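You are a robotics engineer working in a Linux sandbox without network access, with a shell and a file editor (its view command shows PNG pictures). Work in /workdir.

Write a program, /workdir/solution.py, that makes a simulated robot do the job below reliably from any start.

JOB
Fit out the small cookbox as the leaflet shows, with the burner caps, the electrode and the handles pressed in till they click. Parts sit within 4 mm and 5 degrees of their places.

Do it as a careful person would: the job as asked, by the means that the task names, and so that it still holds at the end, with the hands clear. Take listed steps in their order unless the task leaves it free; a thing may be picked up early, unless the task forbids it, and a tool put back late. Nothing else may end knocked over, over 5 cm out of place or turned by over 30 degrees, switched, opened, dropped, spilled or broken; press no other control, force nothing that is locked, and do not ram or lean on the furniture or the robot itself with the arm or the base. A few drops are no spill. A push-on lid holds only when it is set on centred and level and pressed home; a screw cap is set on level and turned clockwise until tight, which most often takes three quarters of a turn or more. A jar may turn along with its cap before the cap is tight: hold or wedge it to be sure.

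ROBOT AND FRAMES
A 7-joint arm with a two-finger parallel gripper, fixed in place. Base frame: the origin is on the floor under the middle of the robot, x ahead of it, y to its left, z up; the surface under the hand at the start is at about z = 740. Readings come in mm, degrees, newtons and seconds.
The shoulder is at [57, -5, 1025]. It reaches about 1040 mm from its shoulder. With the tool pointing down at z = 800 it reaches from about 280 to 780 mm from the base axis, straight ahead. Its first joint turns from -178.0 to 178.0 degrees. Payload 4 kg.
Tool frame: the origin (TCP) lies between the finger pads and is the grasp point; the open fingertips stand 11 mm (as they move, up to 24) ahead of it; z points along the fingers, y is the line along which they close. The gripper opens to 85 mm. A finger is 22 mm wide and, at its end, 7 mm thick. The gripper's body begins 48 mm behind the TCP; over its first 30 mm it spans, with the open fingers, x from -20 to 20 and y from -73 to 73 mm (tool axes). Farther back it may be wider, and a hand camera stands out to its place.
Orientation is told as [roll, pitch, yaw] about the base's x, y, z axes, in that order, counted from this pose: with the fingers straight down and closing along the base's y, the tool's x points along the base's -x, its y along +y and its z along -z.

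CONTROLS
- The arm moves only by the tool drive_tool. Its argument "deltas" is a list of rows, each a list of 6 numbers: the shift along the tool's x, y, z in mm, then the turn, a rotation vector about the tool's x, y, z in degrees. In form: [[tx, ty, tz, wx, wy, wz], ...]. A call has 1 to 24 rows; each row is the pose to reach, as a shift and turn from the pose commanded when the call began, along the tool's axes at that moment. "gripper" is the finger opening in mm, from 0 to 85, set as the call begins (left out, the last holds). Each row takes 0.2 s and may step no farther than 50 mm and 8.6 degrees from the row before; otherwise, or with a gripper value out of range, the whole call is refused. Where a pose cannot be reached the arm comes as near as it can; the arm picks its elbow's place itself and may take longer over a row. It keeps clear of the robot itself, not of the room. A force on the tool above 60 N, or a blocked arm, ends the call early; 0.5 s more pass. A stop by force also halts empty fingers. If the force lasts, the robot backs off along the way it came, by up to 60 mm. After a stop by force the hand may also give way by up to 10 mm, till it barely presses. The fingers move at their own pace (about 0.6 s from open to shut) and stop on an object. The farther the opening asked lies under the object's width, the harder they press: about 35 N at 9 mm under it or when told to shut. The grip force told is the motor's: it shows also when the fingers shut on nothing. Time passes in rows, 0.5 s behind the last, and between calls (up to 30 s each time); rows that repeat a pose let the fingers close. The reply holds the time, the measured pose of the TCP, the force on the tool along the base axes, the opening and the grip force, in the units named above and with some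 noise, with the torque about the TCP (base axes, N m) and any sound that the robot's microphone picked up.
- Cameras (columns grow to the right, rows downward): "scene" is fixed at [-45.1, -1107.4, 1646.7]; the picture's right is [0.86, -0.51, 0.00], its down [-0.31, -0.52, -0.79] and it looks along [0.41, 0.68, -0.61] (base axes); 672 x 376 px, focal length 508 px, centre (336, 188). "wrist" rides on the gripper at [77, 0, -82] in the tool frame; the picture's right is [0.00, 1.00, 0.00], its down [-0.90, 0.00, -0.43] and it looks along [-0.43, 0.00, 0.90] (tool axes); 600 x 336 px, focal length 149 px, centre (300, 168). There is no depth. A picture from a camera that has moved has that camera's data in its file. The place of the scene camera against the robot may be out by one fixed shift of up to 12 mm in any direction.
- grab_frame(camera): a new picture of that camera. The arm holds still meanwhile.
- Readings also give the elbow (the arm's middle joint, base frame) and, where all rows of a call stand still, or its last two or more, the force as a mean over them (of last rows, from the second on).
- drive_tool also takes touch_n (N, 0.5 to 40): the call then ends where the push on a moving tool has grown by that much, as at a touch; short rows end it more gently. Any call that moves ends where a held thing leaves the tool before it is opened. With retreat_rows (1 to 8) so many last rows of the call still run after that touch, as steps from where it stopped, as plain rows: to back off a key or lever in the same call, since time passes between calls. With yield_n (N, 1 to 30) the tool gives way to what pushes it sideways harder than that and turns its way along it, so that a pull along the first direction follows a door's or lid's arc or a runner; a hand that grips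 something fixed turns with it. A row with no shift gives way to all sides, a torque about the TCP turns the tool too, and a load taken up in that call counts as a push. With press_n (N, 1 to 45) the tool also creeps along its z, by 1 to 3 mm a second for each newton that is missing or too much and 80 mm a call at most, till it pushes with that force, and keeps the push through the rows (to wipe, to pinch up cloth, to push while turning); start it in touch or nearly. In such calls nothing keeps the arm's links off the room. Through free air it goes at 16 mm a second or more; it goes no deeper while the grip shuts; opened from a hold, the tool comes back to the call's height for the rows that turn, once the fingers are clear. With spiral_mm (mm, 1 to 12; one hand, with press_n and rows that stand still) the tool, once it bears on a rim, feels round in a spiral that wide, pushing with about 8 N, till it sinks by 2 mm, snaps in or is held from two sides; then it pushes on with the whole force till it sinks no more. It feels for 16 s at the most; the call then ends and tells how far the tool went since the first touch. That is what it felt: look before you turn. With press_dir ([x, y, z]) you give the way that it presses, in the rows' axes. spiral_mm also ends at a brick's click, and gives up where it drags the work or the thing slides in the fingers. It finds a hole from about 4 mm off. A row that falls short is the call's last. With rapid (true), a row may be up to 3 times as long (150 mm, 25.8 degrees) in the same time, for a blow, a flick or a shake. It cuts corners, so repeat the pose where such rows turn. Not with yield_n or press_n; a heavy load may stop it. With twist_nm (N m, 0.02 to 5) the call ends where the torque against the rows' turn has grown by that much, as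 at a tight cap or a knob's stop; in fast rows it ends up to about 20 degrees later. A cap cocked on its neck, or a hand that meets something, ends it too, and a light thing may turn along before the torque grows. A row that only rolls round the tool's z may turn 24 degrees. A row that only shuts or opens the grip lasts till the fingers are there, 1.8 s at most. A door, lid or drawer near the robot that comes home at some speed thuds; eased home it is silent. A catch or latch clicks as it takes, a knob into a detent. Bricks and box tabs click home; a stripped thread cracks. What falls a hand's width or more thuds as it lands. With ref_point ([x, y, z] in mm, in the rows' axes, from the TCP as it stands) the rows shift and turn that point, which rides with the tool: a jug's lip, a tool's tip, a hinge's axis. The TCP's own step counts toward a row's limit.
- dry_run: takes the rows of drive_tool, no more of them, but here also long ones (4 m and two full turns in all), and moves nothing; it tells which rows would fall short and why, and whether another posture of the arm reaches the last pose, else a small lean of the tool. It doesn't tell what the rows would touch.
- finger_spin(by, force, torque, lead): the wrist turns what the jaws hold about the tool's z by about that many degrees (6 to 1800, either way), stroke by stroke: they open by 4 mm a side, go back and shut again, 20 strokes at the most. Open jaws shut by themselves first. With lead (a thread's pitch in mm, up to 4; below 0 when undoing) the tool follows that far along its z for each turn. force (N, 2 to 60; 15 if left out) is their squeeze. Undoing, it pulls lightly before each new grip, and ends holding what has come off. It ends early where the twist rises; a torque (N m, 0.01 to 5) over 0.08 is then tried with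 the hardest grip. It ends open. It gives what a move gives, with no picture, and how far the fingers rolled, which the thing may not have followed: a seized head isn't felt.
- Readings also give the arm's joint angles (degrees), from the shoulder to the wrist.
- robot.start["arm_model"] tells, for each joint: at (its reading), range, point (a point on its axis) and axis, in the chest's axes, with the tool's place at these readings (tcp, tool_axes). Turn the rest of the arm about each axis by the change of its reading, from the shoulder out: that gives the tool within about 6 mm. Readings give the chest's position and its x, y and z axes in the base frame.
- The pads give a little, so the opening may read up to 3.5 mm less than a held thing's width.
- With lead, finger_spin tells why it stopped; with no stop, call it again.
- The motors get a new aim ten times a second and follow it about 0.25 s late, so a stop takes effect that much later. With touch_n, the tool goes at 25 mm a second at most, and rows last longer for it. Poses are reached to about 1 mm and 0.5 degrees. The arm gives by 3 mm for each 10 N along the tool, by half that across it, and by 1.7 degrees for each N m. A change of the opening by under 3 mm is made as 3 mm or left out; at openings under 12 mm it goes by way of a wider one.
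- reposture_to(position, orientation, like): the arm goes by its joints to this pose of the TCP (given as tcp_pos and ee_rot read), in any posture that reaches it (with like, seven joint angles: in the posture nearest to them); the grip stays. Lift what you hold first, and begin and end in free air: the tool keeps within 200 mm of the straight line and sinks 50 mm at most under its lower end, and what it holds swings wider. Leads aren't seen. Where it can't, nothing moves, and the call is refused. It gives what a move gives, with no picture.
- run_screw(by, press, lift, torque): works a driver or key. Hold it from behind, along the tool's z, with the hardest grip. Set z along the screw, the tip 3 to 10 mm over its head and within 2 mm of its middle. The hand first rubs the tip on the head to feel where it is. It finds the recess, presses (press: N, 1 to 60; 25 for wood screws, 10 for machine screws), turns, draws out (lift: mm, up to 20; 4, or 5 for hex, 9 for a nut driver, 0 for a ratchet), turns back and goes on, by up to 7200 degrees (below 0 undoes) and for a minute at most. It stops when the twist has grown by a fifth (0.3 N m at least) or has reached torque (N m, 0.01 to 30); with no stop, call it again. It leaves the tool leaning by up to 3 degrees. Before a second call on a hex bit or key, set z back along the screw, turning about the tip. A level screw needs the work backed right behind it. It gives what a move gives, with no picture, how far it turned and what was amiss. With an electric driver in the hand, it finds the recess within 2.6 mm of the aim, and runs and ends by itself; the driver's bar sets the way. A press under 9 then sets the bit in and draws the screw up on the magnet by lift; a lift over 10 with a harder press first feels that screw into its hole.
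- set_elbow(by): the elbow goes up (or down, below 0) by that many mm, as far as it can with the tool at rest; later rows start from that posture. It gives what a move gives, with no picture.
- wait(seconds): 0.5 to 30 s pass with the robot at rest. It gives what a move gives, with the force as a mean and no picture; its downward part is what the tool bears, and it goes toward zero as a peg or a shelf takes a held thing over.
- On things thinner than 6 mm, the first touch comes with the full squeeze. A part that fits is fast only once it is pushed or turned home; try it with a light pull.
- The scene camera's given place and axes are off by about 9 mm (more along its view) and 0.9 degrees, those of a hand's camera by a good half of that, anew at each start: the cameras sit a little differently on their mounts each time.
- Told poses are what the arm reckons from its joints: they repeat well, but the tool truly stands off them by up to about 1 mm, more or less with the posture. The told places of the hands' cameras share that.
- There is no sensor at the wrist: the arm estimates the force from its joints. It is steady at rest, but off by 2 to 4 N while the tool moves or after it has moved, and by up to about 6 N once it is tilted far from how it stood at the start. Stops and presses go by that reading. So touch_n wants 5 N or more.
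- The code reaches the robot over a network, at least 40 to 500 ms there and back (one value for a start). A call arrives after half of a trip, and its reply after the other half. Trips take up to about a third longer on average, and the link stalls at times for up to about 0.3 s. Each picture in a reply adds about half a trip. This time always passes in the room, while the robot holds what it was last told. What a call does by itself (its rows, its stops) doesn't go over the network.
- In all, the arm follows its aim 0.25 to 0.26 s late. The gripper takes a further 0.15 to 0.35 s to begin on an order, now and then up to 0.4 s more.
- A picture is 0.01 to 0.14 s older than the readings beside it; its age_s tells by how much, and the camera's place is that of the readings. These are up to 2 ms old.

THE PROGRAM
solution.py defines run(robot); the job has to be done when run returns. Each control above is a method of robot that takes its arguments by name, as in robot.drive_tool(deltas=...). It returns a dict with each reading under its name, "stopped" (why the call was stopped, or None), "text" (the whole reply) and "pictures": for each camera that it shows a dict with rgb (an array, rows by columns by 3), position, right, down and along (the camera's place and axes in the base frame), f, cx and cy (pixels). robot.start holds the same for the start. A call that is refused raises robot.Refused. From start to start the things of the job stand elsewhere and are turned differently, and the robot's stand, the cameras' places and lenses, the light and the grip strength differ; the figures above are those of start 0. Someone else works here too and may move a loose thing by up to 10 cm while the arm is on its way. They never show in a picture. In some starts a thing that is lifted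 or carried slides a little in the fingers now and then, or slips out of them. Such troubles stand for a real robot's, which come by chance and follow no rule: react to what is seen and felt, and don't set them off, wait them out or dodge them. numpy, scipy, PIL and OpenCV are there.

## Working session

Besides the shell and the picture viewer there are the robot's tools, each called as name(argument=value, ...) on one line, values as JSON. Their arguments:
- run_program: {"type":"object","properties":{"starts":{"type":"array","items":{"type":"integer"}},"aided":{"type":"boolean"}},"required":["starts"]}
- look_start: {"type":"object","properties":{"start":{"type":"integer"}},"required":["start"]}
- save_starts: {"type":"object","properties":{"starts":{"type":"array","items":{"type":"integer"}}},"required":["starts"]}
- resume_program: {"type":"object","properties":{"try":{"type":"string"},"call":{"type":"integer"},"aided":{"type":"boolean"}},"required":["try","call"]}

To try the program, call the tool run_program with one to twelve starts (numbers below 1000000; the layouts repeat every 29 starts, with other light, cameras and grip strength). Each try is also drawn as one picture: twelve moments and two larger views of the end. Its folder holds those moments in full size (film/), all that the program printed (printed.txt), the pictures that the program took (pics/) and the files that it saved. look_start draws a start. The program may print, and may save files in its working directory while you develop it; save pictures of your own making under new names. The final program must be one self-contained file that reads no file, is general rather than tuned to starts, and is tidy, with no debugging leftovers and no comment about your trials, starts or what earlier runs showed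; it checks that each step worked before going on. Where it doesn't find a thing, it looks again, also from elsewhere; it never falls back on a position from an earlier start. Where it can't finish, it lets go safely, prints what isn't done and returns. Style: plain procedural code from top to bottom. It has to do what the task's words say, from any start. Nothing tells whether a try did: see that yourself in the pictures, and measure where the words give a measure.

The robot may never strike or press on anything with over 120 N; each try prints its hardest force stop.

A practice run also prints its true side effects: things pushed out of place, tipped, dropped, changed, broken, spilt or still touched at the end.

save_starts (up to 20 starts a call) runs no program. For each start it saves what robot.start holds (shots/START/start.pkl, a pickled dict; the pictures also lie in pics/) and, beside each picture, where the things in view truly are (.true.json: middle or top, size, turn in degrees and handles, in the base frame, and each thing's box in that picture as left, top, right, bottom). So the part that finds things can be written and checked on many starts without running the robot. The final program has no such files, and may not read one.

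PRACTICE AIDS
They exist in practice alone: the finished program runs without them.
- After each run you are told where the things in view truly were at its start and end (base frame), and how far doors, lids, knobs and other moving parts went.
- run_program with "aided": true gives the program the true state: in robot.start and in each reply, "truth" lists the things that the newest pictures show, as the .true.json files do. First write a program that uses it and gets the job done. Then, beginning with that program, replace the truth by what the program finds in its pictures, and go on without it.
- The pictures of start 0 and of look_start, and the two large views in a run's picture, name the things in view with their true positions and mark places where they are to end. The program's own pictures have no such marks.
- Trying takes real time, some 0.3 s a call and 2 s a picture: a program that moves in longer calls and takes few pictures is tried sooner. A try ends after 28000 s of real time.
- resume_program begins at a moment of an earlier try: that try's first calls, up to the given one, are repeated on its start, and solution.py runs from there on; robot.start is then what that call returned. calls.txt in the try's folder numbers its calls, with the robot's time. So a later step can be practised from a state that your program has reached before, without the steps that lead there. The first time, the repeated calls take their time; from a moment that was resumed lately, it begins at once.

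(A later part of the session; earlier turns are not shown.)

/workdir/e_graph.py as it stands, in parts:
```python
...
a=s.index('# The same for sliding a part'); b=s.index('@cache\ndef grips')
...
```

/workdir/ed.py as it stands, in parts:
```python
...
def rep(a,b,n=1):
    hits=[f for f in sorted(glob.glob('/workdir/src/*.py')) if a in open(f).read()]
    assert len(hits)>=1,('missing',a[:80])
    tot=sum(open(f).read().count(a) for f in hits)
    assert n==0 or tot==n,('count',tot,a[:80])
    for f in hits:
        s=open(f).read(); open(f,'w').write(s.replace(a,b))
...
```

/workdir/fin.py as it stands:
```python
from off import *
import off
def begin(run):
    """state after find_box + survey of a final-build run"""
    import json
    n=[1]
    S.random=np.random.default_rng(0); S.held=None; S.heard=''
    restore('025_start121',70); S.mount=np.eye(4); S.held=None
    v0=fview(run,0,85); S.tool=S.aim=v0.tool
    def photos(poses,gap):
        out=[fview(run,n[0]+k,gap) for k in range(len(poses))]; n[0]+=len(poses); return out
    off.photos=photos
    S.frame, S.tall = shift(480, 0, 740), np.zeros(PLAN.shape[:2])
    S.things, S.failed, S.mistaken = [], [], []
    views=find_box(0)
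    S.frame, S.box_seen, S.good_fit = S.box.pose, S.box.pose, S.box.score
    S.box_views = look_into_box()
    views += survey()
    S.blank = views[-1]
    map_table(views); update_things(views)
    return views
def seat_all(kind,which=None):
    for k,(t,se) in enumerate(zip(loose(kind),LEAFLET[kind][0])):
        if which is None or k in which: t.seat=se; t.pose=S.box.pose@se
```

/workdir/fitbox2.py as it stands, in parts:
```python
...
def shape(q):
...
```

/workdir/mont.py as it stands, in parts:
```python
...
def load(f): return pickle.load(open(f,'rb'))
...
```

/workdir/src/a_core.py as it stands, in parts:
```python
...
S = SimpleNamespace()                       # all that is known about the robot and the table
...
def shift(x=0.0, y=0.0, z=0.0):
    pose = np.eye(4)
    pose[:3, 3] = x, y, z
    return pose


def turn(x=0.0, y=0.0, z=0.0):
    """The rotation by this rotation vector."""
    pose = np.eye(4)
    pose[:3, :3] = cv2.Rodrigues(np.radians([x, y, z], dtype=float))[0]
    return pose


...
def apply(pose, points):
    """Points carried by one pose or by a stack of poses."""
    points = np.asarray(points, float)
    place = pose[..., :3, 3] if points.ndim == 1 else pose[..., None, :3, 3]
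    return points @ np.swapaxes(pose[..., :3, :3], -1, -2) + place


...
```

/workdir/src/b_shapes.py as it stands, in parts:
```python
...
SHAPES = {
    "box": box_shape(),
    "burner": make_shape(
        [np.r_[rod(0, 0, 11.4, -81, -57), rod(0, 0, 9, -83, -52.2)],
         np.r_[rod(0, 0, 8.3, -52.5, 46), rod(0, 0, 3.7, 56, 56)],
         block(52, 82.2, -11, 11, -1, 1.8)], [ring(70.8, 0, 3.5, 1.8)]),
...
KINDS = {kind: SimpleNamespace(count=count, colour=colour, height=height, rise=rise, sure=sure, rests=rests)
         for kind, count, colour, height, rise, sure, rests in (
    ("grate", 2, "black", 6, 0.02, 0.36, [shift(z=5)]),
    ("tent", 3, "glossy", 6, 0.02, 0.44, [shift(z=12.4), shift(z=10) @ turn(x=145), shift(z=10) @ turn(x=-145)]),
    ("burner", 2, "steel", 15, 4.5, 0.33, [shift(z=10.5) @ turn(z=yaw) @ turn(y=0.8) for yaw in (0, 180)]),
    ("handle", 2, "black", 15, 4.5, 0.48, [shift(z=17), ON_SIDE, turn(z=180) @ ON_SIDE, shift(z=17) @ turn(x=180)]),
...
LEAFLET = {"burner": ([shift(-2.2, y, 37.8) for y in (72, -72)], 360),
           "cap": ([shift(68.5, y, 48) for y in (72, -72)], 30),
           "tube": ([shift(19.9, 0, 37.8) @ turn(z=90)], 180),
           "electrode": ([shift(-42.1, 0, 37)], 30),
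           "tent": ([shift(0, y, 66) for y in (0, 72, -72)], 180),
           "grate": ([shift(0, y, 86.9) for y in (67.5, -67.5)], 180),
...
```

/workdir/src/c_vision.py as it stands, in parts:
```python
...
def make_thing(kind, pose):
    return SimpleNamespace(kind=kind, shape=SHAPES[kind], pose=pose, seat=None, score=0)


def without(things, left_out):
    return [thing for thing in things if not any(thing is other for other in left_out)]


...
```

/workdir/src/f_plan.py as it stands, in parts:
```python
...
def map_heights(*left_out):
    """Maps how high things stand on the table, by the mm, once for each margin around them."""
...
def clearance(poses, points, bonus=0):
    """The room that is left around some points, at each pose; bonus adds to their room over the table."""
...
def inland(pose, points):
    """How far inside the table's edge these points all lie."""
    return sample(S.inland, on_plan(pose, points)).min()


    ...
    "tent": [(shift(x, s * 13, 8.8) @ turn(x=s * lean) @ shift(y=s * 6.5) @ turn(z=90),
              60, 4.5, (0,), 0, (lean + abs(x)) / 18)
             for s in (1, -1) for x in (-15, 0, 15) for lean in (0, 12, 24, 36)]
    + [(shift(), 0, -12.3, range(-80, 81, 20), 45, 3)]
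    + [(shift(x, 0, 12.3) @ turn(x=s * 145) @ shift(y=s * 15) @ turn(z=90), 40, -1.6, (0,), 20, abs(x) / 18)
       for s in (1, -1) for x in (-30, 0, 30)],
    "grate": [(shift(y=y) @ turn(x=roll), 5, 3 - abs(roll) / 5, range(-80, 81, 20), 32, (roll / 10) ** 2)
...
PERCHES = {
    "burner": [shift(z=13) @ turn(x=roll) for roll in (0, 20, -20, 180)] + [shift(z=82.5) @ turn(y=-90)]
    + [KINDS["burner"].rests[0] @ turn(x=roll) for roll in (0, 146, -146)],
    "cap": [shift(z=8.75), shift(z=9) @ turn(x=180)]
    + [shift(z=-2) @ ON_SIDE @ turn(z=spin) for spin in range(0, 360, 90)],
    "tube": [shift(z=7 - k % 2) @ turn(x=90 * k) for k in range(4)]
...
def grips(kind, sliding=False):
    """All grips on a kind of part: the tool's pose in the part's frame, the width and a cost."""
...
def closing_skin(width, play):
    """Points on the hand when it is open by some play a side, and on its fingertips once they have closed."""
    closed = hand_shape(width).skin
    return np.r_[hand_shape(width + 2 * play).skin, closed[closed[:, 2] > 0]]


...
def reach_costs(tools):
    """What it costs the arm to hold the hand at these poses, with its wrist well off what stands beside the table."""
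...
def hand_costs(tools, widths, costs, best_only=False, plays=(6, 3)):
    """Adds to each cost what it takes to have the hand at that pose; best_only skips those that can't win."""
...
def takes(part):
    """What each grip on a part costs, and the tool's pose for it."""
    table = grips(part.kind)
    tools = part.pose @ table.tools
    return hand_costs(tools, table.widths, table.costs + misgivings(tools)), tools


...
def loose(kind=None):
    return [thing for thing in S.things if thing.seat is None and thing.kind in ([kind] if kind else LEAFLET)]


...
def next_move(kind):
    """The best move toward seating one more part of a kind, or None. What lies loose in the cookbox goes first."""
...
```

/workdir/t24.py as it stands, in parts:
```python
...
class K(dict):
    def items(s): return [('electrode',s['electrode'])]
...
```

View /workdir/v/a.png

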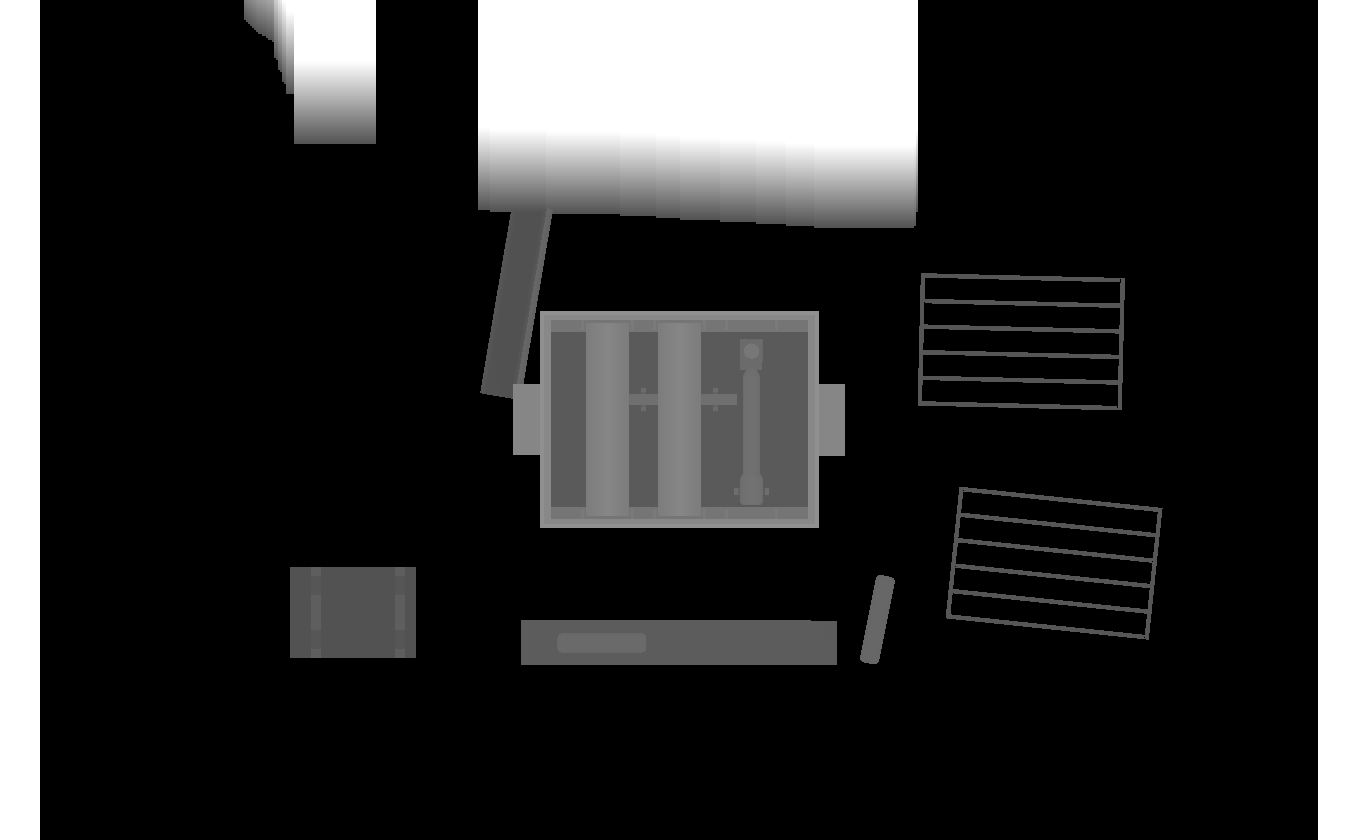

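```bash
cd /workdir && cat > w2.py <<'E'
from fin import *
vars(S).update(pickle.load(open('w1.pkl','rb')))
t=loose('tent')[0]
map_heights(t)
c,tools=takes(t); print('takes',np.isfinite(c).sum(), np.isfinite(reach_costs(tools)).sum())
tb=grips('tent',True); tools=t.pose@tb.tools
r=reach_costs(tools); c=hand_costs(tools,tb.widths,tb.costs,plays=(0,))
for k in np.flatnonzero(r<np.inf): print(k,tb.widths[k],tools[k][:3,3],tools[k][:3,2],r[k],c[k])
print(clearance(shift(z=2)@t.pose,t.shape.skin,25))
tb=grips('tent'); tools=t.pose@tb.tools; r=reach_costs(tools)
for k in np.flatnonzero(r<np.inf): print(k,tb.widths[k],tools[k][:3,3],tools[k][:3,2],r[k])
E
time python w2.py
```

```text
takes 0 52
210 40 [762.71  23.13 764.8 ] [-0.    0.02 -1.  ] 0.27501238795299343 inf
211 40 [762.19  19.99 766.3 ] [ 0.03  0.19 -0.98] 0.36579154505236655 inf
212 40 [763.24  26.22 766.43] [-0.03 -0.15 -0.99] 1.5767863355501543 inf
213 40 [761.68  16.95 767.07] [ 0.06  0.36 -0.93] 0.61794817144748 inf
215 40 [762.71  23.13 764.8 ] [-0.    0.02 -1.  ] 0.4268257246328431 inf
216 40 [763.24  26.22 766.43] [-0.03 -0.15 -0.99] 1.8077600609776618 inf
217 40 [762.19  19.99 766.3 ] [ 0.03  0.19 -0.98] 0.42237097438054727 inf
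219 40 [761.68  16.95 767.07] [ 0.06  0.36 -0.93] 0.5722307785972482 inf
220 40 [733.13  28.14 764.96] [-0.    0.02 -1.  ] 0.2435371573721813 inf
221 40 [732.61  24.99 766.47] [ 0.03  0.19 -0.98] 0.37061597131821444 inf
222 40 [733.66  31.22 766.59] [-0.03 -0.15 -0.99] 0.2520260955497399 inf
223 40 [732.1   21.96 767.24] [ 0.06  0.36 -0.93] 0.6311236388102083 inf
224 40 [734.17  34.23 767.47] [-0.06 -0.32 -0.95] 0.4942134862282309 inf
225 40 [733.13  28.14 764.96] [-0.    0.02 -1.  ] 0.40065534984957896 inf
226 40 [733.66  31.22 766.59] [-0.03 -0.15 -0.99] 0.5052948177106891 inf
227 40 [732.61  24.99 766.47] [ 0.03  0.19 -0.98] 0.4171368535612445 inf
228 40 [734.17  34.23 767.47] [-0.06 -0.32 -0.95] 0.8222817411998651 inf
229 40 [732.1   21.96 767.24] [ 0.06  0.36 -0.93] 0.5602159325848861 inf
230 40 [703.55  33.15 765.12] [-0.    0.02 -1.  ] 0.2408277513117124 inf
231 40 [703.03  30.   766.63] [ 0.03  0.19 -0.98] 0.374298823082446 inf
232 40 [704.08  36.23 766.75] [-0.03 -0.15 -0.99] 0.24424127785034686 inf
233 40 [702.52  26.97 767.4 ] [ 0.06  0.36 -0.93] 0.6426518820714323 inf
234 40 [704.6   39.23 767.64] [-0.06 -0.32 -0.95] 0.38457407254701936 inf
235 40 [703.55  33.15 765.12] [-0.    0.02 -1.  ] 0.4041501730044547 inf
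236 40 [704.08  36.23 766.75] [-0.03 -0.15 -0.99] 0.5171656212186712 inf
237 40 [703.03  30.   766.63] [ 0.03  0.19 -0.98] 0.4131967601265405 inf
238 40 [704.6   39.23 767.64] [-0.06 -0.32 -0.95] 0.7467690969253971 inf
239 40 [702.52  26.97 767.4 ] [ 0.06  0.36 -0.93] 0.5500863923683385 inf
-74.19520615158751
147 44 [777.4   56.05 769.69] [ 0.25 -0.57 -0.78] 0.9804676610215642
153 44 [777.4   56.05 769.69] [ 0.25 -0.57 -0.78] 1.7411068422154172
155 44 [765.46  57.59 769.05] [ 0.08 -0.57 -0.82] 2.4244065314912806
157 44 [762.61  58.56 769.77] [ 0.25 -0.57 -0.78] 0.9865372516122043
161 44 [765.46  57.59 769.05] [ 0.08 -0.57 -0.82] 3.2835317549281826
163 44 [762.61  58.56 769.77] [ 0.25 -0.57 -0.78] 1.7176176046832228
165 44 [750.67  60.1  769.13] [ 0.08 -0.57 -0.82] 1.11661737989491
167 44 [747.82  61.06 769.85] [ 0.25 -0.57 -0.78] 0.9926499534659273
171 44 [750.67  60.1  769.13] [ 0.08 -0.57 -0.82] 1.9246792031065243
173 44 [747.82  61.06 769.85] [ 0.25 -0.57 -0.78] 1.6955285339349784
175 44 [735.88  62.6  769.21] [ 0.08 -0.57 -0.82] 0.8163347559953751
177 44 [733.04  63.56 769.93] [ 0.25 -0.57 -0.78] 0.9988587905112152
181 44 [735.88  62.6  769.21] [ 0.08 -0.57 -0.82] 1.5939763779876222
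183 44 [733.04  63.56 769.93] [ 0.25 -0.57 -0.78] 1.6744704260552286
185 44 [721.09  65.1  769.29] [ 0.08 -0.57 -0.82] 0.8217606377788297
187 44 [718.25  66.07 770.01] [ 0.25 -0.57 -0.78] 1.0051998565721714
191 44 [721.09  65.1  769.29] [ 0.08 -0.57 -0.82] 1.5720252747894001
193 44 [718.25  66.07 770.01] [ 0.25 -0.57 -0.78] 1.6542071328808525
194 44 [709.17  66.23 768.05] [-0.1  -0.55 -0.83] 2.182710373579417
195 44 [706.3   67.61 769.37] [ 0.08 -0.57 -0.82] 0.8270883497676179
197 44 [703.46  68.57 770.1 ] [ 0.25 -0.57 -0.78] 1.0116996608209292
199 44 [709.17  66.23 768.05] [-0.1  -0.55 -0.83] 2.9985344248164685
201 44 [706.3   67.61 769.37] [ 0.08 -0.57 -0.82] 1.5518179387278894
203 44 [703.46  68.57 770.1 ] [ 0.25 -0.57 -0.78] 1.6345784619371089
204 44 [694.38  68.74 768.13] [-0.1  -0.55 -0.83] 0.8773915221109398
205 44 [691.51  70.11 769.45] [ 0.08 -0.57 -0.82] 0.8324005964612349
207 44 [688.67  71.08 770.18] [ 0.25 -0.57 -0.78] 1.0183787619946374
209 44 [694.38  68.74 768.13] [-0.1  -0.55 -0.83] 1.6623819398042956
211 44 [691.51  70.11 769.45] [ 0.08 -0.57 -0.82] 1.532816701829991
213 44 [688.67  71.08 770.18] [ 0.25 -0.57 -0.78] 1.615471320095594
268 7 [754.35  33.38 772.9 ] [ 0.    0.04 -1.  ] 0.007538179221342783
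269 7 [750.93  33.9  774.46] [ 0.17  0.01 -0.99] 0.06767910058433683
271 7 [747.61  34.43 775.23] [ 0.34 -0.02 -0.94] 0.2547801743010776
273 7 [743.92  35.07 775.07] [ 0.52 -0.06 -0.85] 2.0308018143644437
277 7 [754.35  33.38 772.9 ] [ 0.    0.04 -1.  ] 5.868495148048973
279 7 [750.93  33.9  774.46] [ 0.17  0.01 -0.99] 5.490394878321323
281 7 [747.61  34.43 775.23] [ 0.34 -0.02 -0.94] 4.835538358070806
283 7 [743.92  35.07 775.07] [ 0.52 -0.06 -0.85] 4.408354963938091
286 7 [734.63  36.72 773.01] [ 0.    0.04 -1.  ] 0.007718258859415012
287 7 [731.21  37.24 774.57] [ 0.17  0.01 -0.99] 0.06811583662343536
289 7 [727.89  37.77 775.33] [ 0.34 -0.02 -0.94] 0.25575696964952843
295 7 [734.63  36.72 773.01] [ 0.    0.04 -1.  ] 5.813858543532929
297 7 [731.21  37.24 774.57] [ 0.17  0.01 -0.99] 5.3761921104180574
299 7 [727.89  37.77 775.33] [ 0.34 -0.02 -0.94] 4.63313049368791
304 7 [714.91  40.06 773.12] [ 0.    0.04 -1.  ] 0.007934135444905623
305 7 [711.49  40.58 774.67] [ 0.17  0.01 -0.99] 0.0686045337323672
306 7 [718.32  39.42 774.64] [-0.17  0.07 -0.98] 0.9105445755846344
307 7 [708.18  41.11 775.44] [ 0.34 -0.02 -0.94] 0.25687451983333776
313 7 [714.91  40.06 773.12] [ 0.    0.04 -1.  ] 5.749670417644861
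314 7 [718.32  39.42 774.64] [-0.17  0.07 -0.98] 6.895061383327707
315 7 [711.49  40.58 774.67] [ 0.17  0.01 -0.99] 5.252749661235925
317 7 [708.18  41.11 775.44] [ 0.34 -0.02 -0.94] 4.412548550325583
real	0m2.545s
user	0m2.572s
sys	0m0.115s
```

```bash
cd /workdir && nproc && cat ed.py && cat > w3.py <<'E'
from fin import *
from multiprocessing import Pool
def f(s):
    begin(f'037_start{s}')
    pickle.dump({k:v for k,v in vars(S).items() if k!='box_views'},open(f'st{s}.pkl','wb'))
    return s,S.box.pose[:3,3],len(S.things)
if __name__=='__main__':
    cv2.setNumThreads(1)
    with Pool(4) as p: print(p.map(f,[123,126,128,130,131,132,133,125]))
E
OMP_NUM_THREADS=1 OPENBLAS_NUM_THREADS=1 timeout 570 python w3.py
```

```text
2
import glob
def rep(a,b,n=1):
    hits=[f for f in sorted(glob.glob('/workdir/src/*.py')) if a in open(f).read()]
    assert len(hits)>=1,('missing',a[:80])
    tot=sum(open(f).read().count(a) for f in hits)
    assert n==0 or tot==n,('count',tot,a[:80])
    for f in hits:
        s=open(f).read(); open(f,'w').write(s.replace(a,b))
def fn(text,after=None):
    import re
    text=text.strip('\n'); name=re.search(r'^def (\w+)',text,re.M).group(1)
    for f in sorted(glob.glob('/workdir/src/*.py')):
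        s=open(f).read(); m=re.search(r'^(@\w+\n)?def %s\(.*?\n\n\n'%(after or name),s,re.M|re.S)
        if m:
            open(f,'w').write(s[:m.end() if after else m.start()]+text+'\n\n\n'+s[m.end():]); return
    raise SystemExit('no fn '+name)
def rm(name):
    import re
    for f in sorted(glob.glob('/workdir/src/*.py')):
        s=open(f).read(); m=re.search(r'^(@\w+\n)?def %s\(.*?\n\n\n'%name,s,re.M|re.S)
        if m: open(f,'w').write(s[:m.start()]+s[m.end():]); return
    raise SystemExit('no fn '+name)
[(123, array([668.62,  40.69, 739.92]), 15), (126, array([568.  ,  -9.04, 740.05]), 15), (128, array([ 619.28, -108.65,  740.25]), 15), (130, array([519.21,  41.7 , 740.14]), 15), (131, array([479.6 , 325.42, 740.02]), 15), (132, array([668.83, -58.62, 739.97]), 15), (133, array([ 395.81, -479.15,  740.13]), 15), (125, array([618.98,  40.42, 739.88]), 15)]
```

```bash
cd /workdir && python - <<'E'
from ed import *
rep('''    + [(shift(x, 0, 12.3) @ turn(x=s * 145) @ shift(y=s * 15) @ turn(z=90), 40, -1.6, (0,), 20, abs(x) / 18)
       for s in (1, -1) for x in (-30, 0, 30)],''','''    + [(shift(x, s * 12.5, -3.9) @ turn(x=s * (145 + lean)) @ shift(y=s * 6.5) @ turn(z=90),
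        40, 4.5, (0,), 0, (lean + abs(x)) / 18)
       for s in (1, -1) for x in (-30, 0, 30) for lean in (0, 12, 24, 36)],''')
E
cat > w4.py <<'E'
from fin import *
from multiprocessing import Pool
ST=[123,126,128,130,131,132,133,125]
def setup(kind,seed):
    r=np.random.default_rng([seed,len(kind),ord(kind[1])])
    vars(S).update(pickle.load(open(f'st{ST[seed%8]}.pkl','rb')))
    for t in S.things: t.shape=SHAPES[t.kind]
    for k in LEAFLET:
        if k==kind: break
        seat_all(k)
    L=loose(kind); t=L[r.integers(len(L))]
    for o,se in zip(without(L,[t]),r.permutation(LEAFLET[kind][0])): o.seat=se; o.pose=S.box.pose@se
    home=(inv(S.frame)@t.pose)[:2,3]
    box=S.box; S.box=make_thing('box',shift(z=-500)@box.pose); map_heights(t); S.box=box
    rests=KINDS[kind].rests
    if kind=='burner': rests=[rests[0]@turn(x=a) for a in (0,34,-34,146,-146)]
    if kind=='tube': rests=PERCHES['tube'][:4]
    if kind=='handle': rests=rests[1:]
    if kind=='electrode': rests=rests[1:]
    if kind=='tent': rests=rests+rests[:1]
    for _ in range(300):
        ang=np.degrees(np.arctan2(home[1],home[0]))+r.normal(0,25+_/10)
        way=turn(z=ang)[:2,0]; rot=turn(z=r.uniform(0,360) if r.random()<.6 else r.normal(0,10))@rests[r.integers(len(rests))]
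        gap=r.exponential(18)
        for d in range(100,500):
            p=apply(shift(*way*d)@rot,t.shape.skin)
            if norm(np.maximum(abs(p[:,:2])-(108.7,139.7),0),axis=1).min()>gap: break
        t.pose=S.frame@shift(*way*d)@rot
        if clearance(shift(z=2)@t.pose,t.shape.skin,25)>0 and inland(t.pose,[0,0,0])>5: break
    t.score=1.5
    return t,gap
def f(a):
    t,gap=setup(*a); t0=time.time(); p=next_move(a[0]); q=inv(S.frame)@t.pose
    return a,round(gap),q[:2,3].round().tolist(),round(float(np.degrees(np.arctan2(q[1,0],q[0,0])))),q[2,:3].round(1).tolist(),p and (p.purpose+('' if p.part is t else '*'),round(float(p.cost))),round(time.time()-t0)
if __name__=='__main__':
    cv2.setNumThreads(1)
    jobs=[(k,s) for k in sys.argv[1].split(',') for s in eval(sys.argv[2])] if sys.argv[1]!='-' else eval(sys.argv[2])
    with Pool(2) as p:
        for r in p.imap(f,jobs): print(*r,flush=True)
E
export OMP_NUM_THREADS=1 OPENBLAS_NUM_THREADS=1; timeout 570 python w4.py tent,grate,handle,burner,tube,cap,electrode "range(24)" > w4.txt; wc -l w4.txt; grep -E "None|\*" w4.txt
```

```text
168 w4.txt
('tent', 0) 2 [30.0, 169.0] -8 [0.0, 0.6, -0.8] None 2
('tent', 8) 7 [48.0, 164.0] -1 [0.0, 0.6, -0.8] None 1
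('tent', 13) 1 [-13.0, 174.0] 6 [0.0, 0.0, 1.0] None 1
('tent', 20) 6 [-33.0, 177.0] -4 [0.0, -0.6, -0.8] None 1
('burner', 5) 5 [-48.0, 165.0] -8 [-0.0, 0.6, -0.8] ('lay*', 3) 3
('burner', 13) 1 [-44.0, 157.0] -5 [-0.0, -0.6, -0.8] ('lay*', 3) 3
('burner', 15) 9 [-46.0, 165.0] 3 [-0.0, 0.6, -0.8] ('lay*', 13) 4
('burner', 18) 0 [-24.0, 157.0] -5 [-0.0, 0.6, 0.8] ('lay*', 4) 4
('burner', 20) 7 [-22.0, 162.0] 3 [-0.0, 0.0, 1.0] ('lay*', 4) 3
('burner', 21) 6 [73.0, 158.0] -6 [-0.0, -0.6, 0.8] ('lay*', 6) 2
('cap', 3) 19 [-138.0, 7.0] 103 [0.0, 1.0, 0.0] ('lay*', 8) 3
('cap', 6) 2 [1.0, -153.0] 125 [0.0, 1.0, 0.0] None 2
('cap', 7) 5 [-30.0, -153.0] 8 [0.0, 0.0, 1.0] None 3
('cap', 9) 7 [-125.0, 4.0] -5 [-0.0, 1.0, 0.0] ('lay*', 3) 3
('cap', 11) 9 [-128.0, 74.0] 116 [0.0, 1.0, 0.0] ('lay*', 9) 3
('cap', 14) 15 [-3.0, -166.0] 71 [0.0, 1.0, 0.0] None 2
('cap', 15) 4 [-123.0, 23.0] -94 [-0.0, 1.0, 0.0] None 3
('cap', 16) 5 [3.0, -156.0] -134 [0.0, 1.0, 0.0] None 2
('cap', 17) 2 [-53.0, 150.0] -121 [0.0, -0.0, 1.0] None 3
('electrode', 5) 6 [5.0, 158.0] -58 [-0.0, 1.0, 0.0] None 3
('electrode', 11) 16 [10.0, 165.0] 78 [0.0, 1.0, 0.0] None 2
```

```bash
cd /workdir && python - <<'E'
from ed import *
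rep('''              60, 4.5, (0,), 0, (lean + abs(x)) / 18)
             for s in (1, -1) for x in (-15, 0, 15) for lean in (0, 12, 24, 36)]''','''              60 - abs(x) // 2, 4.5, (0,), 0, (lean + abs(x)) / 18)
             for s in (1, -1) for x in (-70, -15, 0, 15, 70) for lean in (0, 12, 24, 36)]''')
rep('''        40, 4.5, (0,), 0, (lean + abs(x)) / 18)
       for s in (1, -1) for x in (-30, 0, 30) for lean in (0, 12, 24, 36)],''','''        60 - abs(x) // 2, 4.5, (0,), 0, (lean + abs(x)) / 18)
       for s in (1, -1) for x in (-70, -30, 0, 30, 70) for lean in (0, 12, 24, 36)],''')
E
export OMP_NUM_THREADS=1 OPENBLAS_NUM_THREADS=1; timeout 570 python w4.py tent "range(100)" > w4.txt; wc -l w4.txt; grep -E "None|\*" w4.txt; grep -c slide w4.txt
```

```text
100 w4.txt
('tent', 8) 7 [48.0, 164.0] -1 [0.0, 0.6, -0.8] None 1
('tent', 13) 1 [-13.0, 174.0] 6 [0.0, 0.0, 1.0] None 1
('tent', 20) 6 [-33.0, 177.0] -4 [0.0, -0.6, -0.8] None 1
('tent', 52) 5 [-22.0, 174.0] -4 [0.0, 0.0, 1.0] None 1
('tent', 62) 5 [-43.0, 172.0] -1 [-0.0, -0.6, -0.8] ('lay*', 3) 3
('tent', 64) 16 [51.0, 184.0] -3 [0.0, -0.6, -0.8] None 1
('tent', 66) 4 [-49.0, 172.0] -174 [0.0, -0.0, 1.0] None 1
('tent', 69) 5 [-8.0, 172.0] -1 [-0.0, -0.6, -0.8] None 1
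('tent', 70) 5 [-31.0, 168.0] 0 [0.0, 0.0, 1.0] ('lay*', 3) 1
('tent', 72) 3 [43.0, 172.0] 4 [-0.0, -0.0, 1.0] None 1
26
```

```bash
cd /workdir && cat > w5.py <<'E'
from w4 import *
kind=sys.argv[1]
for s in eval(sys.argv[2]):
    t,gap=setup(kind,s); map_heights(t)
    tb=grips(kind,True); tools=t.pose@tb.tools
    r=reach_costs(tools); c=hand_costs(tools,tb.widths,tb.costs,plays=(0,))
    print('case',s,'room',clearance(shift(z=2)@t.pose,t.shape.skin,25),'reach',np.isfinite(r).sum(),'ok',np.isfinite(c).sum())
    for k in np.flatnonzero(c<np.inf)[:4]: q=inv(S.frame)@tools[k]; print('  ',k,tb.widths[k],q[:3,3],q[:3,2],r[k],c[k])
    print([round(float(clearance(shift(*S.frame[:3,1]*L)@shift(z=2)@t.pose,t.shape.skin,25))) for L in (0,7,14,22,32,45,60,80)])
E
python w5.py tent "[8,13,20,52,64,66,69,72]"
```

```text
case 8 room -75.36573693015582 reach 22 ok 0
[-75, -75, -60, 2, 10, 25, 25, 25]
case 13 room -75.07475585937559 reach 164 ok 12
   0 25 [-84.82 184.96  40.8 ] [ 0. -0. -1.] 0.3671558402077749 4.556044726116432
   1 25 [-84.82 184.96  40.8 ] [ 0. -0. -1.] 0.26942965982675404 4.458318545735411
   8 53 [-30.17 191.19  37.31] [ 0. -0. -1.] 0.3623068855501742 1.8289735492366086
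   9 53 [-30.17 191.19  37.31] [ 0. -0. -1.] 0.2736133823566974 1.7402800460431318
[-75, -75, -75, 4, 10, 10, 0, -31]
case 20 room -75.45265015875759 reach 70 ok 0
[-75, -75, -70, 4, 10, 25, 16, 16]
case 52 room -74.94230194091935 reach 182 ok 17
   0 25 [-90.92 197.35  40.8 ] [ 0.  0. -1.] 0.4758709844410551 4.6647598703497115
   1 25 [-90.92 197.35  40.8 ] [ 0.  0. -1.] 0.18936942429277434 4.3782583102014305
   3 25 [-91.18 193.14  41.72] [ 0.01  0.21 -0.98] 0.3920595370156 5.580948422924256
   8 53 [-36.02 193.97  37.31] [ 0.  0. -1.] 0.4574095590427529 1.9240762227291874
[-75, -75, -75, 4, 10, 25, 25, 25]
case 64 room -75.4573117188162 reach 64 ok 0
[-75, 0, 6, 10, 25, 25, 25, 25]
case 66 room -75.09001464844127 reach 178 ok 15
   40 25 [ 18.11 198.77  40.8 ] [-0. -0. -1.] 0.2970093119743628 4.485898197883019
   41 25 [ 18.11 198.77  40.8 ] [-0. -0. -1.] 0.3364166959568465 4.525305581865503
   48 53 [-36.59 193.    37.31] [-0. -0. -1.] 0.29503005312669495 1.7616967168131294
   49 53 [-36.59 193.    37.31] [-0. -0. -1.] 0.33853000064009997 1.8051966643265347
[-75, -75, -75, 6, 16, 25, 16, -2]
case 69 room -75.58509644781908 reach 70 ok 0
[-76, -76, -76, 2, 10, 16, 6, -31]
case 72 room -74.94700164795071 reach 126 ok 8
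   0 25 [-28.06 186.3   40.8 ] [-0.  0. -1.] 0.4500779082485308 9.138966794157188
   1 25 [-28.06 186.3   40.8 ] [-0.  0. -1.] 0.20622637299123048 8.895115258899887
   8 53 [ 26.81 190.09  37.31] [-0.  0. -1.] 0.4384985001932338 6.071831830546335
   9 53 [ 26.81 190.09  37.31] [-0.  0. -1.] 0.21419106641898958 5.847524396772091
[-75, -75, -75, -72, 6, 16, 25, 25]
```

```bash
cd /workdir && cat > w6.py <<'E'
from w4 import *
kind=sys.argv[1]
for s in eval(sys.argv[2]):
    t,gap=setup(kind,s); map_heights(t)
    tb=grips(kind,True); tools=t.pose@tb.tools
    r=reach_costs(tools); print('case',s)
    for k in np.flatnonzero(r<np.inf):
        if abs(tb.tools[k][0,3])<60: continue
        skin=closing_skin(round(tb.widths[k]),0); room=clearance(tools[k],skin[:,None],np.maximum(skin[:,2:]+15,0))
        q=inv(S.frame)@tools[k]; print('  ',k,tb.widths[k],q[:3,3],q[:3,2],round(r[k],1),round(float(room.min()),1),skin[room.argmin()],apply(q,skin[room.argmin()]))
E
python w6.py tent "[20,8]"
```

```text
case 20
   242 25 [-102.79  175.35   25.62] [ 0.  0. -1.] 0.5 -0.4 [ 37.09 -12.05 -66.  ] [-93.03 137.59  91.62]
   243 25 [-102.79  175.35   25.62] [ 0.  0. -1.] 0.2 -0.4 [-37.09  12.05 -66.  ] [-93.03 137.59  91.62]
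   244 25 [-103.05  171.14   26.54] [ 0.01  0.21 -0.98] 0.4 -15.3 [ 22. -14. -56.] [-91.11 137.18  76.75]
   245 25 [-103.05  171.14   26.54] [ 0.01  0.21 -0.98] 0.4 -15.3 [-22.  14. -56.] [-91.11 137.18  76.75]
   246 25 [-103.32  166.83   26.57] [ 0.02  0.41 -0.91] 0.5 -53.9 [ 19.5 -26.  -20.4] [-78.96 139.18  37.28]
   247 25 [-103.32  166.83   26.57] [ 0.02  0.41 -0.91] 0.9 -53.9 [-19.5  26.  -20.4] [-78.96 139.18  37.28]
   248 25 [-103.57  162.61   25.7 ] [ 0.04  0.59 -0.81] 0.9 -66.1 [ 19.5 -20.  -14.4] [-85.1  137.19  25.89]
   249 25 [-103.57  162.61   25.7 ] [ 0.04  0.59 -0.81] 1.5 -66.1 [-19.5  20.  -14.4] [-85.1  137.19  25.89]
   274 25 [ 36.94 166.78  25.62] [ 0.  0. -1.] 0.4 -75.7 [ 4.4 20.  24.1] [ 16.71 163.61   1.52]
   275 25 [ 36.94 166.78  25.62] [ 0.  0. -1.] 0.2 -75.7 [ -4.4 -12.5  24.1] [ 24.2  163.16   1.52]
   276 25 [ 36.69 162.57  26.54] [ 0.01  0.21 -0.98] 0.4 -76.6 [11.  12.5 24.1] [ 23.86 157.6    0.69]
   277 25 [ 36.69 162.57  26.54] [ 0.01  0.21 -0.98] 0.4 -76.6 [-11.  -12.5  24.1] [ 23.86 157.6    0.69]
   278 25 [ 36.42 158.27  26.57] [ 0.02  0.41 -0.91] 0.6 -77.2 [11.  12.5 24.1] [ 23.93 158.78   0.08]
   279 25 [ 36.42 158.27  26.57] [ 0.02  0.41 -0.91] 0.8 -77.2 [-11.  -12.5  24.1] [ 23.93 158.78   0.08]
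   280 25 [ 36.16 154.05  25.7 ] [ 0.04  0.59 -0.81] 1.0 -77.5 [11.  12.5 24.1] [ 24.01 160.07  -0.26]
   281 25 [ 36.16 154.05  25.7 ] [ 0.04  0.59 -0.81] 1.4 -77.5 [-11.  -12.5  24.1] [ 24.01 160.07  -0.26]
   284 25 [-103.17  169.28   25.24] [ 0.05  0.85 -0.53] 2.1 -111.2 [ 98.  -4. -73.] [-106.14   55.4   -19.19]
   285 25 [-103.17  169.28   25.24] [ 0.05  0.85 -0.53] 4.3 -70.7 [-19.5   14.29 -22.26] [-90.69 139.25  20.49]
   286 25 [-103.08  170.72   29.3 ] [ 0.04  0.72 -0.69] 1.4 -82.5 [ 98.  -4. -73.] [-106.46   50.12    9.52]
   287 25 [-103.08  170.72   29.3 ] [ 0.04  0.72 -0.69] 2.1 -59.3 [-19.5   15.15 -23.93] [-89.84 139.1   31.9 ]
   288 25 [-102.94  172.98   32.98] [ 0.03  0.56 -0.83] 0.8 -53.3 [ 98.  -4. -73.] [-106.41   50.9    38.69]
   289 25 [-102.94  172.98   32.98] [ 0.03  0.56 -0.83] 1.4 -44.5 [-19.5   24.79 -30.6 ] [-80.24 138.25  47.44]
   316 25 [ 36.57 160.71  25.24] [ 0.05  0.85 -0.53] 2.2 -78.2 [ 91.79  22.   -73.  ] [  7.85  51.72 -13.92]
   317 25 [ 36.57 160.71  25.24] [ 0.05  0.85 -0.53] 2.8 -75.7 [-19.5  20.  -14.4] [ 55.15 136.98  16.33]
   318 25 [ 36.66 162.16  29.3 ] [ 0.04  0.72 -0.69] 1.4 -66.8 [ 19.5 -20.  -14.4] [ 55.16 137.07  25.28]
   319 25 [ 36.66 162.16  29.3 ] [ 0.04  0.72 -0.69] 1.9 -66.8 [-19.5  20.  -14.4] [ 55.16 137.07  25.28]
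   320 25 [ 36.8  164.42  32.98] [ 0.03  0.56 -0.83] 0.9 -61.6 [11.   12.5  13.54] [ 24.23 163.64  15.6 ]
   321 25 [ 36.8  164.42  32.98] [ 0.03  0.56 -0.83] 1.2 -61.6 [-11.   -12.5   13.54] [ 24.23 163.64  15.6 ]
case 8
   248 25 [-22.3  173.61  32.98] [-0.01 -0.56 -0.83] 1.4 -66.7 [-4.4 12.5 24.1] [-34.94 163.97  10.54]
   249 25 [-22.3  173.61  32.98] [-0.01 -0.56 -0.83] 0.8 -66.7 [ 4.4 20.  24.1] [ -2.44 163.5   10.54]
   282 25 [-22.33 171.25  25.62] [-0.  0. -1.] 0.5 -75.7 [ 8.8 12.5 24.1] [-34.96 162.63   1.52]
   283 25 [-22.33 171.25  25.62] [-0.  0. -1.] 0.2 -75.7 [-11.  -12.5  24.1] [-34.99 160.43   1.52]
   284 25 [-22.27 175.46  26.54] [-0.   -0.21 -0.98] 0.7 -73.4 [  4.4 -20.   24.1] [ -2.41 165.86   3.89]
   285 25 [-22.27 175.46  26.54] [-0.   -0.21 -0.98] 0.2 -73.4 [ -4.4 -12.5  24.1] [-34.9  166.33   3.89]
   286 25 [-22.21 179.78  26.57] [-0.01 -0.41 -0.91] 1.0 -70.9 [  4.4 -20.   24.1] [ -2.41 165.67   6.35]
   287 25 [-22.21 179.78  26.57] [-0.01 -0.41 -0.91] 0.5 -70.9 [ -4.4 -12.5  24.1] [-34.91 166.14   6.35]
   288 25 [-22.15 184.    25.7 ] [-0.01 -0.59 -0.81] 2.5 -68.5 [  4.4 -20.   24.1] [ -2.41 165.99   8.79]
   289 25 [-22.15 184.    25.7 ] [-0.01 -0.59 -0.81] 2.0 -68.5 [ -4.4 -12.5  24.1] [-34.9  166.47   8.79]
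```

```bash
cd /workdir && grep -n -A9 '"tent": \[(shift(x, s \* 13' src/f_plan.py; cat rs.py; cat dev.py; cat lg.sh
```

```text
152:    "tent": [(shift(x, s * 13, 8.8) @ turn(x=s * lean) @ shift(y=s * 6.5) @ turn(z=90),
153-              60 - abs(x) // 2, 4.5, (0,), 0, (lean + abs(x)) / 18)
154-             for s in (1, -1) for x in (-70, -15, 0, 15, 70) for lean in (0, 12, 24, 36)]
155-    + [(shift(), 0, -12.3, range(-80, 81, 20), 45, 3)]
156-    + [(shift(x, s * 12.5, -3.9) @ turn(x=s * (145 + lean)) @ shift(y=s * 6.5) @ turn(z=90),
157-        60 - abs(x) // 2, 4.5, (0,), 0, (lean + abs(x)) / 18)
158-       for s in (1, -1) for x in (-70, -30, 0, 30, 70) for lean in (0, 12, 24, 36)],
159-    "grate": [(shift(y=y) @ turn(x=roll), 5, 3 - abs(roll) / 5, range(-80, 81, 20), 32, (roll / 10) ** 2)
160-              for y in 25.6 * np.arange(-2.5, 3) for roll in (-16, -8, 0, 8, 16)],
161-    "handle": [(shift(z=5.5) @ turn(x=roll) @ turn(z=90), 40, -10, (-8, 0, 8), 20, 0) for roll in (90, -90)]
# usage: rs.py RUN pic kinds...   builds a solution.py that goes on from the state saved with that picture
import sys,pickle,base64,zlib,numpy as np,subprocess
run,n=sys.argv[1],int(sys.argv[2]); subprocess.run(['bash','mk.sh',''])
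st=pickle.load(open(f'runs/{run}/p{n:03d}.pkl','rb'))['state']; z=np.load(f'runs/{run}/table.npz'); st.update(top=z['top'],tall=z['tall'])
def plain(x):
    if isinstance(x,np.ndarray): return ('A',x.tolist(),str(x.dtype))
    if isinstance(x,np.generic): return x.item()
    if isinstance(x,(list,tuple)): return [plain(y) for y in x]
    if isinstance(x,dict): return {k:plain(v) for k,v in x.items()}
    return x
open('solution.py','a').write('''
def real_run(robot):
    import base64,zlib
    def un(x):
        if isinstance(x,tuple): return np.array(x[1],x[2])
        if isinstance(x,list): return [un(y) for y in x]
        if isinstance(x,dict): return {k:un(v) for k,v in x.items()}
        return x
    st=un(pickle.loads(zlib.decompress(base64.b64decode(%r))))
    S.robot, S.heard, S.held, S.random = robot, "", None, np.random.default_rng(0)
    S.shoulder = np.array([60, 0, 1025.0]); read(robot.start)
    for k in('mount','table_colour','camera','frame','in_hand','top','tall'): setattr(S,k,st[k])
    S.box=make_thing('box',st['box']); S.good_fit=0.45; S.box_seen=S.box.pose; S.things=[]; S.mistaken=[]; S.failed=[]
    S.mount_certainty=np.eye(6)*100
    for k,po,se,sc in st['things']: t=make_thing(k,po); t.seat=se; t.score=sc; S.things.append(t)
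    S.inland=2*(cv2.distanceTransform(S.top,cv2.DIST_L2,5)-cv2.distanceTransform(1-S.top,cv2.DIST_L2,5))
    S.blank=photo(); S.box_views=look_into_box(); S.blank=S.box_views[-1]
    for kind in %r: real_fit_all(kind)
'''%(base64.b64encode(zlib.compress(pickle.dumps(plain(st)))),sys.argv[3:]))


# ---- dev wrapper
import pickle, time, traceback, copy
np.set_printoptions(suppress=True, precision=1, linewidth=200)
KN={'short burner':'burner','burner cap':'cap','crossover tube':'tube','spark electrode':'electrode','short heat tent':'tent','small grate':'grate','carry handle':'handle','small cookbox':'box'}
D=SimpleNamespace(depth=0,n=0,calls=0,truth=[],states=0)
def note(*a):
    with open('log.txt','a') as f: print('%4.0f c%d p%d'%(S.reply['t'],D.calls,D.n),' '*D.depth,*a,file=f)
def pz(p):
    q=inv(S.frame)@p
    return '%s yaw%.0f tilt%.0f'%(q[:3,3],np.degrees(np.arctan2(q[1,0],q[0,0])),np.degrees(np.arccos(np.clip(q[2,2],-1,1))))
def terr(kind,p):
    c=[t for t in D.truth if KN.get(t['name'])==kind]
    if not c: return ''
    t=min(c,key=lambda t:norm(t['centre']-p[:3,3])); e=S.frame[:3,:3].T@(t['centre']-p[:3,3])
    y=(t['yaw']-np.degrees(np.arctan2(p[1,0],p[0,0]))+45)%90-45
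    return 'TRUE%s%s t%s'%(e[:2] if kind=='box' else e,'' if kind in('cap','electrode') else ' y%.1f'%y,t.get('tilt'))
def th(t): return '%s %s s%.2f %s'%(t.kind,pz(t.pose),t.score,terr(t.kind,t.pose))
STD=('t','tcp_pos','ee_rot','ft_force','ft_torque','finger_gap','finger_force','joint angles','elbow','chest position','chest axes',"joints allow a turn about the tool's z of",'mean force')
class Spy:
    def __init__(s,r): s.r=r; s.start=r.start; s.Refused=r.Refused
    def drive_tool(s,**k):
        D.calls+=1; r=s.r.drive_tool(**k); print(D.calls,r['t'],len(k['deltas']),r['tcp_pos'],r['ee_rot'],r['joint angles'],r['ft_force'],r['finger_gap'],{a:b for a,b in k.items() if a!='deltas'},file=open('moves.txt','a'))
        x=[l for l in r['text'].split('\n') if l.split(':')[0] not in STD and not l.startswith('mean')]
        x=[l.split('; the commanded')[0] for l in x if 'changed by as much' not in l and 'stops so far' not in l]
        if x: note('!',' / '.join(x)[:230],'F',r['ft_force'],'gap',r['finger_gap'],'' if 'touch_n' in k or 'press_n' in k else (r['tcp_pos'],r['ee_rot'],r['joint angles']))
        return r
    def reposture_to(s,**k):
        D.calls+=1; note('REPOSTURE',S.reply['joint angles']); r=s.r.reposture_to(**k); note(r['joint angles']); return r
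    def grab_frame(s,**k):
        D.calls+=1; D.n+=1; r=s.r.grab_frame(**k); D.truth=r.get('truth') or []
        p=dict(r['pictures'][k['camera']]); p.pop('rgb'); p.update(tool=S.tool,gap=S.gap,truth=D.truth,call=D.calls,state=state())
        pickle.dump(p,open('p%03d.pkl'%D.n,'wb')); return r
def state(): return {k:getattr(S,k,None) for k in('mount','table_colour','camera','frame','in_hand','failed')}|dict(box=S.box.pose,things=[(t.kind,t.pose,t.seat,t.score) for t in S.things],held=S.held and S.held.kind)
def spy(name,after=None,before=None):
    if name not in globals(): return
    f=globals()[name]
    def g(*a,**k):
        t=time.process_time(); b=before(*a) if before else None; D.depth+=1
        try: r=f(*a,**k)
        finally: D.depth-=1
        t=time.process_time()-t; x=after(r,b,*a) if after else bool(r)
        if x is not None: note(name,x,'[%.0fs]'%t if t>4 else '')
        return r
    globals()[name]=g
def lean_(t): return np.degrees(np.arccos(np.clip(-t[2,2],-1,1)))
spy('spot_box',lambda r,b,*a:th(S.box)); spy('find_box',lambda r,b,*a:(bool(r),th(S.box),between(np.eye(4),S.mount)))
spy('map_table',lambda r,b,*a:np.savez_compressed('table.npz',top=S.top,tall=S.tall))
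spy('update_things',lambda r,b,*a:'; '.join(['+'+th(t) for t in S.things if not any(t is o and norm(p[:3,3]-t.pose[:3,3])<5 for o,p in b)]+['-'+o.kind for o,p in b if not any(t is o for t in S.things)]) or None,lambda *a:[(t,t.pose) for t in S.things])
spy('study',lambda r,b,p,v:th(p)+' views %d'%len(v))
spy('next_move',lambda p,b,k:'NONE '+k if p is None else None)
def pl(p): note('>>',p.purpose,p.part.kind,'cost %.1f'%p.cost,'lean %.0f,%.0f'%(lean_(p.tool),lean_(p.goal@p.grip)),'grip',p.grip[:3,3],'to',pz(p.goal))
spy('pick',lambda r,b,p:(r,S.gap),pl); spy('slide',None,pl); spy('seat'); spy('lay'); spy('put_aside'); spy('survey',lambda r,*a:len(r))
spy('travel',lambda r,b,g,*a:None if r else ('FAILED',pz(g),pz(S.tool)))
spy('reach_for',lambda r,b,p,*a:('NONE' if r is None else r[-1][:3,3]-p.tool[:3,3],'s%.2f'%D.fit,terr(p.part.kind,p.part.pose)))
spy('fit',lambda r,*a:setattr(D,'fit',r))
spy('feel',lambda r,b,p,*a:(r,'left %.1f'%(S.tool[2,3]-p[-1][2,3]),(inv(S.box.pose)@S.tool@S.in_hand)[:3,3] if S.held else '') if r or S.held else None)
spy('press',lambda r,*a:(r,(inv(S.box.pose)@S.tool@(S.in_hand if S.held else shift(z=41.2)))[:3,3],S.reply['ft_force']))
spy('look_in_hand',lambda r,b,*a:'%s s%.2f %s'%(between(b,S.in_hand),S.held.score,terr(S.held.kind,S.tool@S.in_hand)),lambda *a:S.in_hand)
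spy('check_box',lambda r,b,*v:'%s %s s%.2f %s'%(r,between(b,S.box.pose)[[0,1,5]],D.fit,terr('box',S.box.pose)),lambda *v:S.box.pose)
spy('confirm',lambda r,b,p,*a:'%s %s s%.2f %s'%(r,p.kind,p.score,terr(p.kind,p.pose)))
spy('note_if_seated',lambda r,b,p:'%s %s'%(p.seat is not None,pz(b)) if in_box(b) else None,lambda p:p.pose)
spy('hunt',lambda r,*a:th(r)); spy('search',lambda r,b,k,*a:'%s missing %s'%(k,missing(k))); spy('hole_end',lambda r,b,c,*a:'%.2f'%r if r>-.2 else None)
INJECT=@INJECT@
D.rng=None; D.todo=None; D.seating=False
real_travel,real_seat,real_fit_all=travel,seat,fit_all
def seat(plan):
    if D.rng is None:
        D.rng=np.random.default_rng(int(abs(S.mount[:3,3]).sum()*1000)); D.todo={k:int(D.rng.integers(KINDS[k].count)) for k in INJECT}
    k=plan.part.kind; D.seating=k in D.todo and KINDS[k].count-len(open_seats(k))>=D.todo[k]
    return real_seat(plan)
def travel(goal,gap=None):
    if D.seating and S.held:
        D.seating=False; del D.todo[S.held.kind]; P=route(S.aim,goal,moving_skin(S.gap))
        K=[i for i,p in enumerate(P) if (abs((inv(S.frame)@p)[:2,3])<(130,160)).all()]; i=max(0,int(D.rng.choice(K))-2)
        drive(P[:i+1]); g=S.gap; note('INJECT',S.held.kind,pz(S.tool))
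        if not dropped(): drive((P[i+1:]+[P[-1]]*3)[:3],gripper=g+10); set_gap(max(0,g-14))
        return False
    return real_travel(goal,gap)
TABLE=[w[2:] for w in INJECT if w.startswith('T:')]; INJECT=[w for w in INJECT if ':' not in w]; D.tossed=set()
real_pick=pick
def pick(plan):
    r=real_pick(plan); k=plan.part.kind; key=k,len(open_seats(k))
    if not r or k not in TABLE or key in D.tossed or plan.purpose!='seat': return r
    D.tossed.add(key); rng=np.random.default_rng(int(abs(S.mount[:3,3]).sum()*1000)+len(D.tossed)); skin=moving_skin(S.gap); part=S.tool@S.in_hand
    for i in range(400):
        way=unit((S.box.pose[:3,3]-part[:3,3])*[1,1,0])*rng.uniform(0,90)+rng.normal(0,10+i/8,3)*[1,1,0]+[0,0,rng.uniform(15,70)]
        g=nudged(nudged(S.aim,np.r_[way,part[:3,0]*rng.choice([-1,1])*rng.uniform(62,85)*(k!='grate')]),np.r_[0,0,0,0,0,rng.normal(0,10+i/6)])
        if arm_cost(g[None])[0]<3 and clearance(shift(z=300)@g,ring(0,0,90,-380,8))>20 and clearance(g,skin)>8 and inland(g@S.in_hand,[0,0,0])>60 and (abs((inv(S.box.pose)@g@S.in_hand)[:2,3])>(135,185)).any() and route(S.aim,g,skin): break
    else: note('no toss'); return r
    real_travel(g); gap=S.gap; note('INJECT',k,pz(S.tool@S.in_hand))
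    if not dropped(): set_gap(min(85,gap+25)); drive([S.aim@shift(z=-40)]); set_gap(0)
    return False
def fit_all(kind):
    if TABLE and kind not in TABLE: return True
    r=real_fit_all(kind)
    if not r: note('GAVE UP',kind)
    return r or bool(INJECT or TABLE)
real_run=run
def run(robot):
    try: real_run(Spy(robot))
    except Exception: note(traceback.format_exc()); print(traceback.format_exc()[-500:])
    note('END cpu %.0f'%time.process_time())
awk -v a=$2 -v b=$3 '$1>=a && $1<=b' runs/$1/log.txt | sed 's/  */ /g; s/array//; s/\[ /[/g' | grep -v "${4:-zzz}" | cut -c1-150
```

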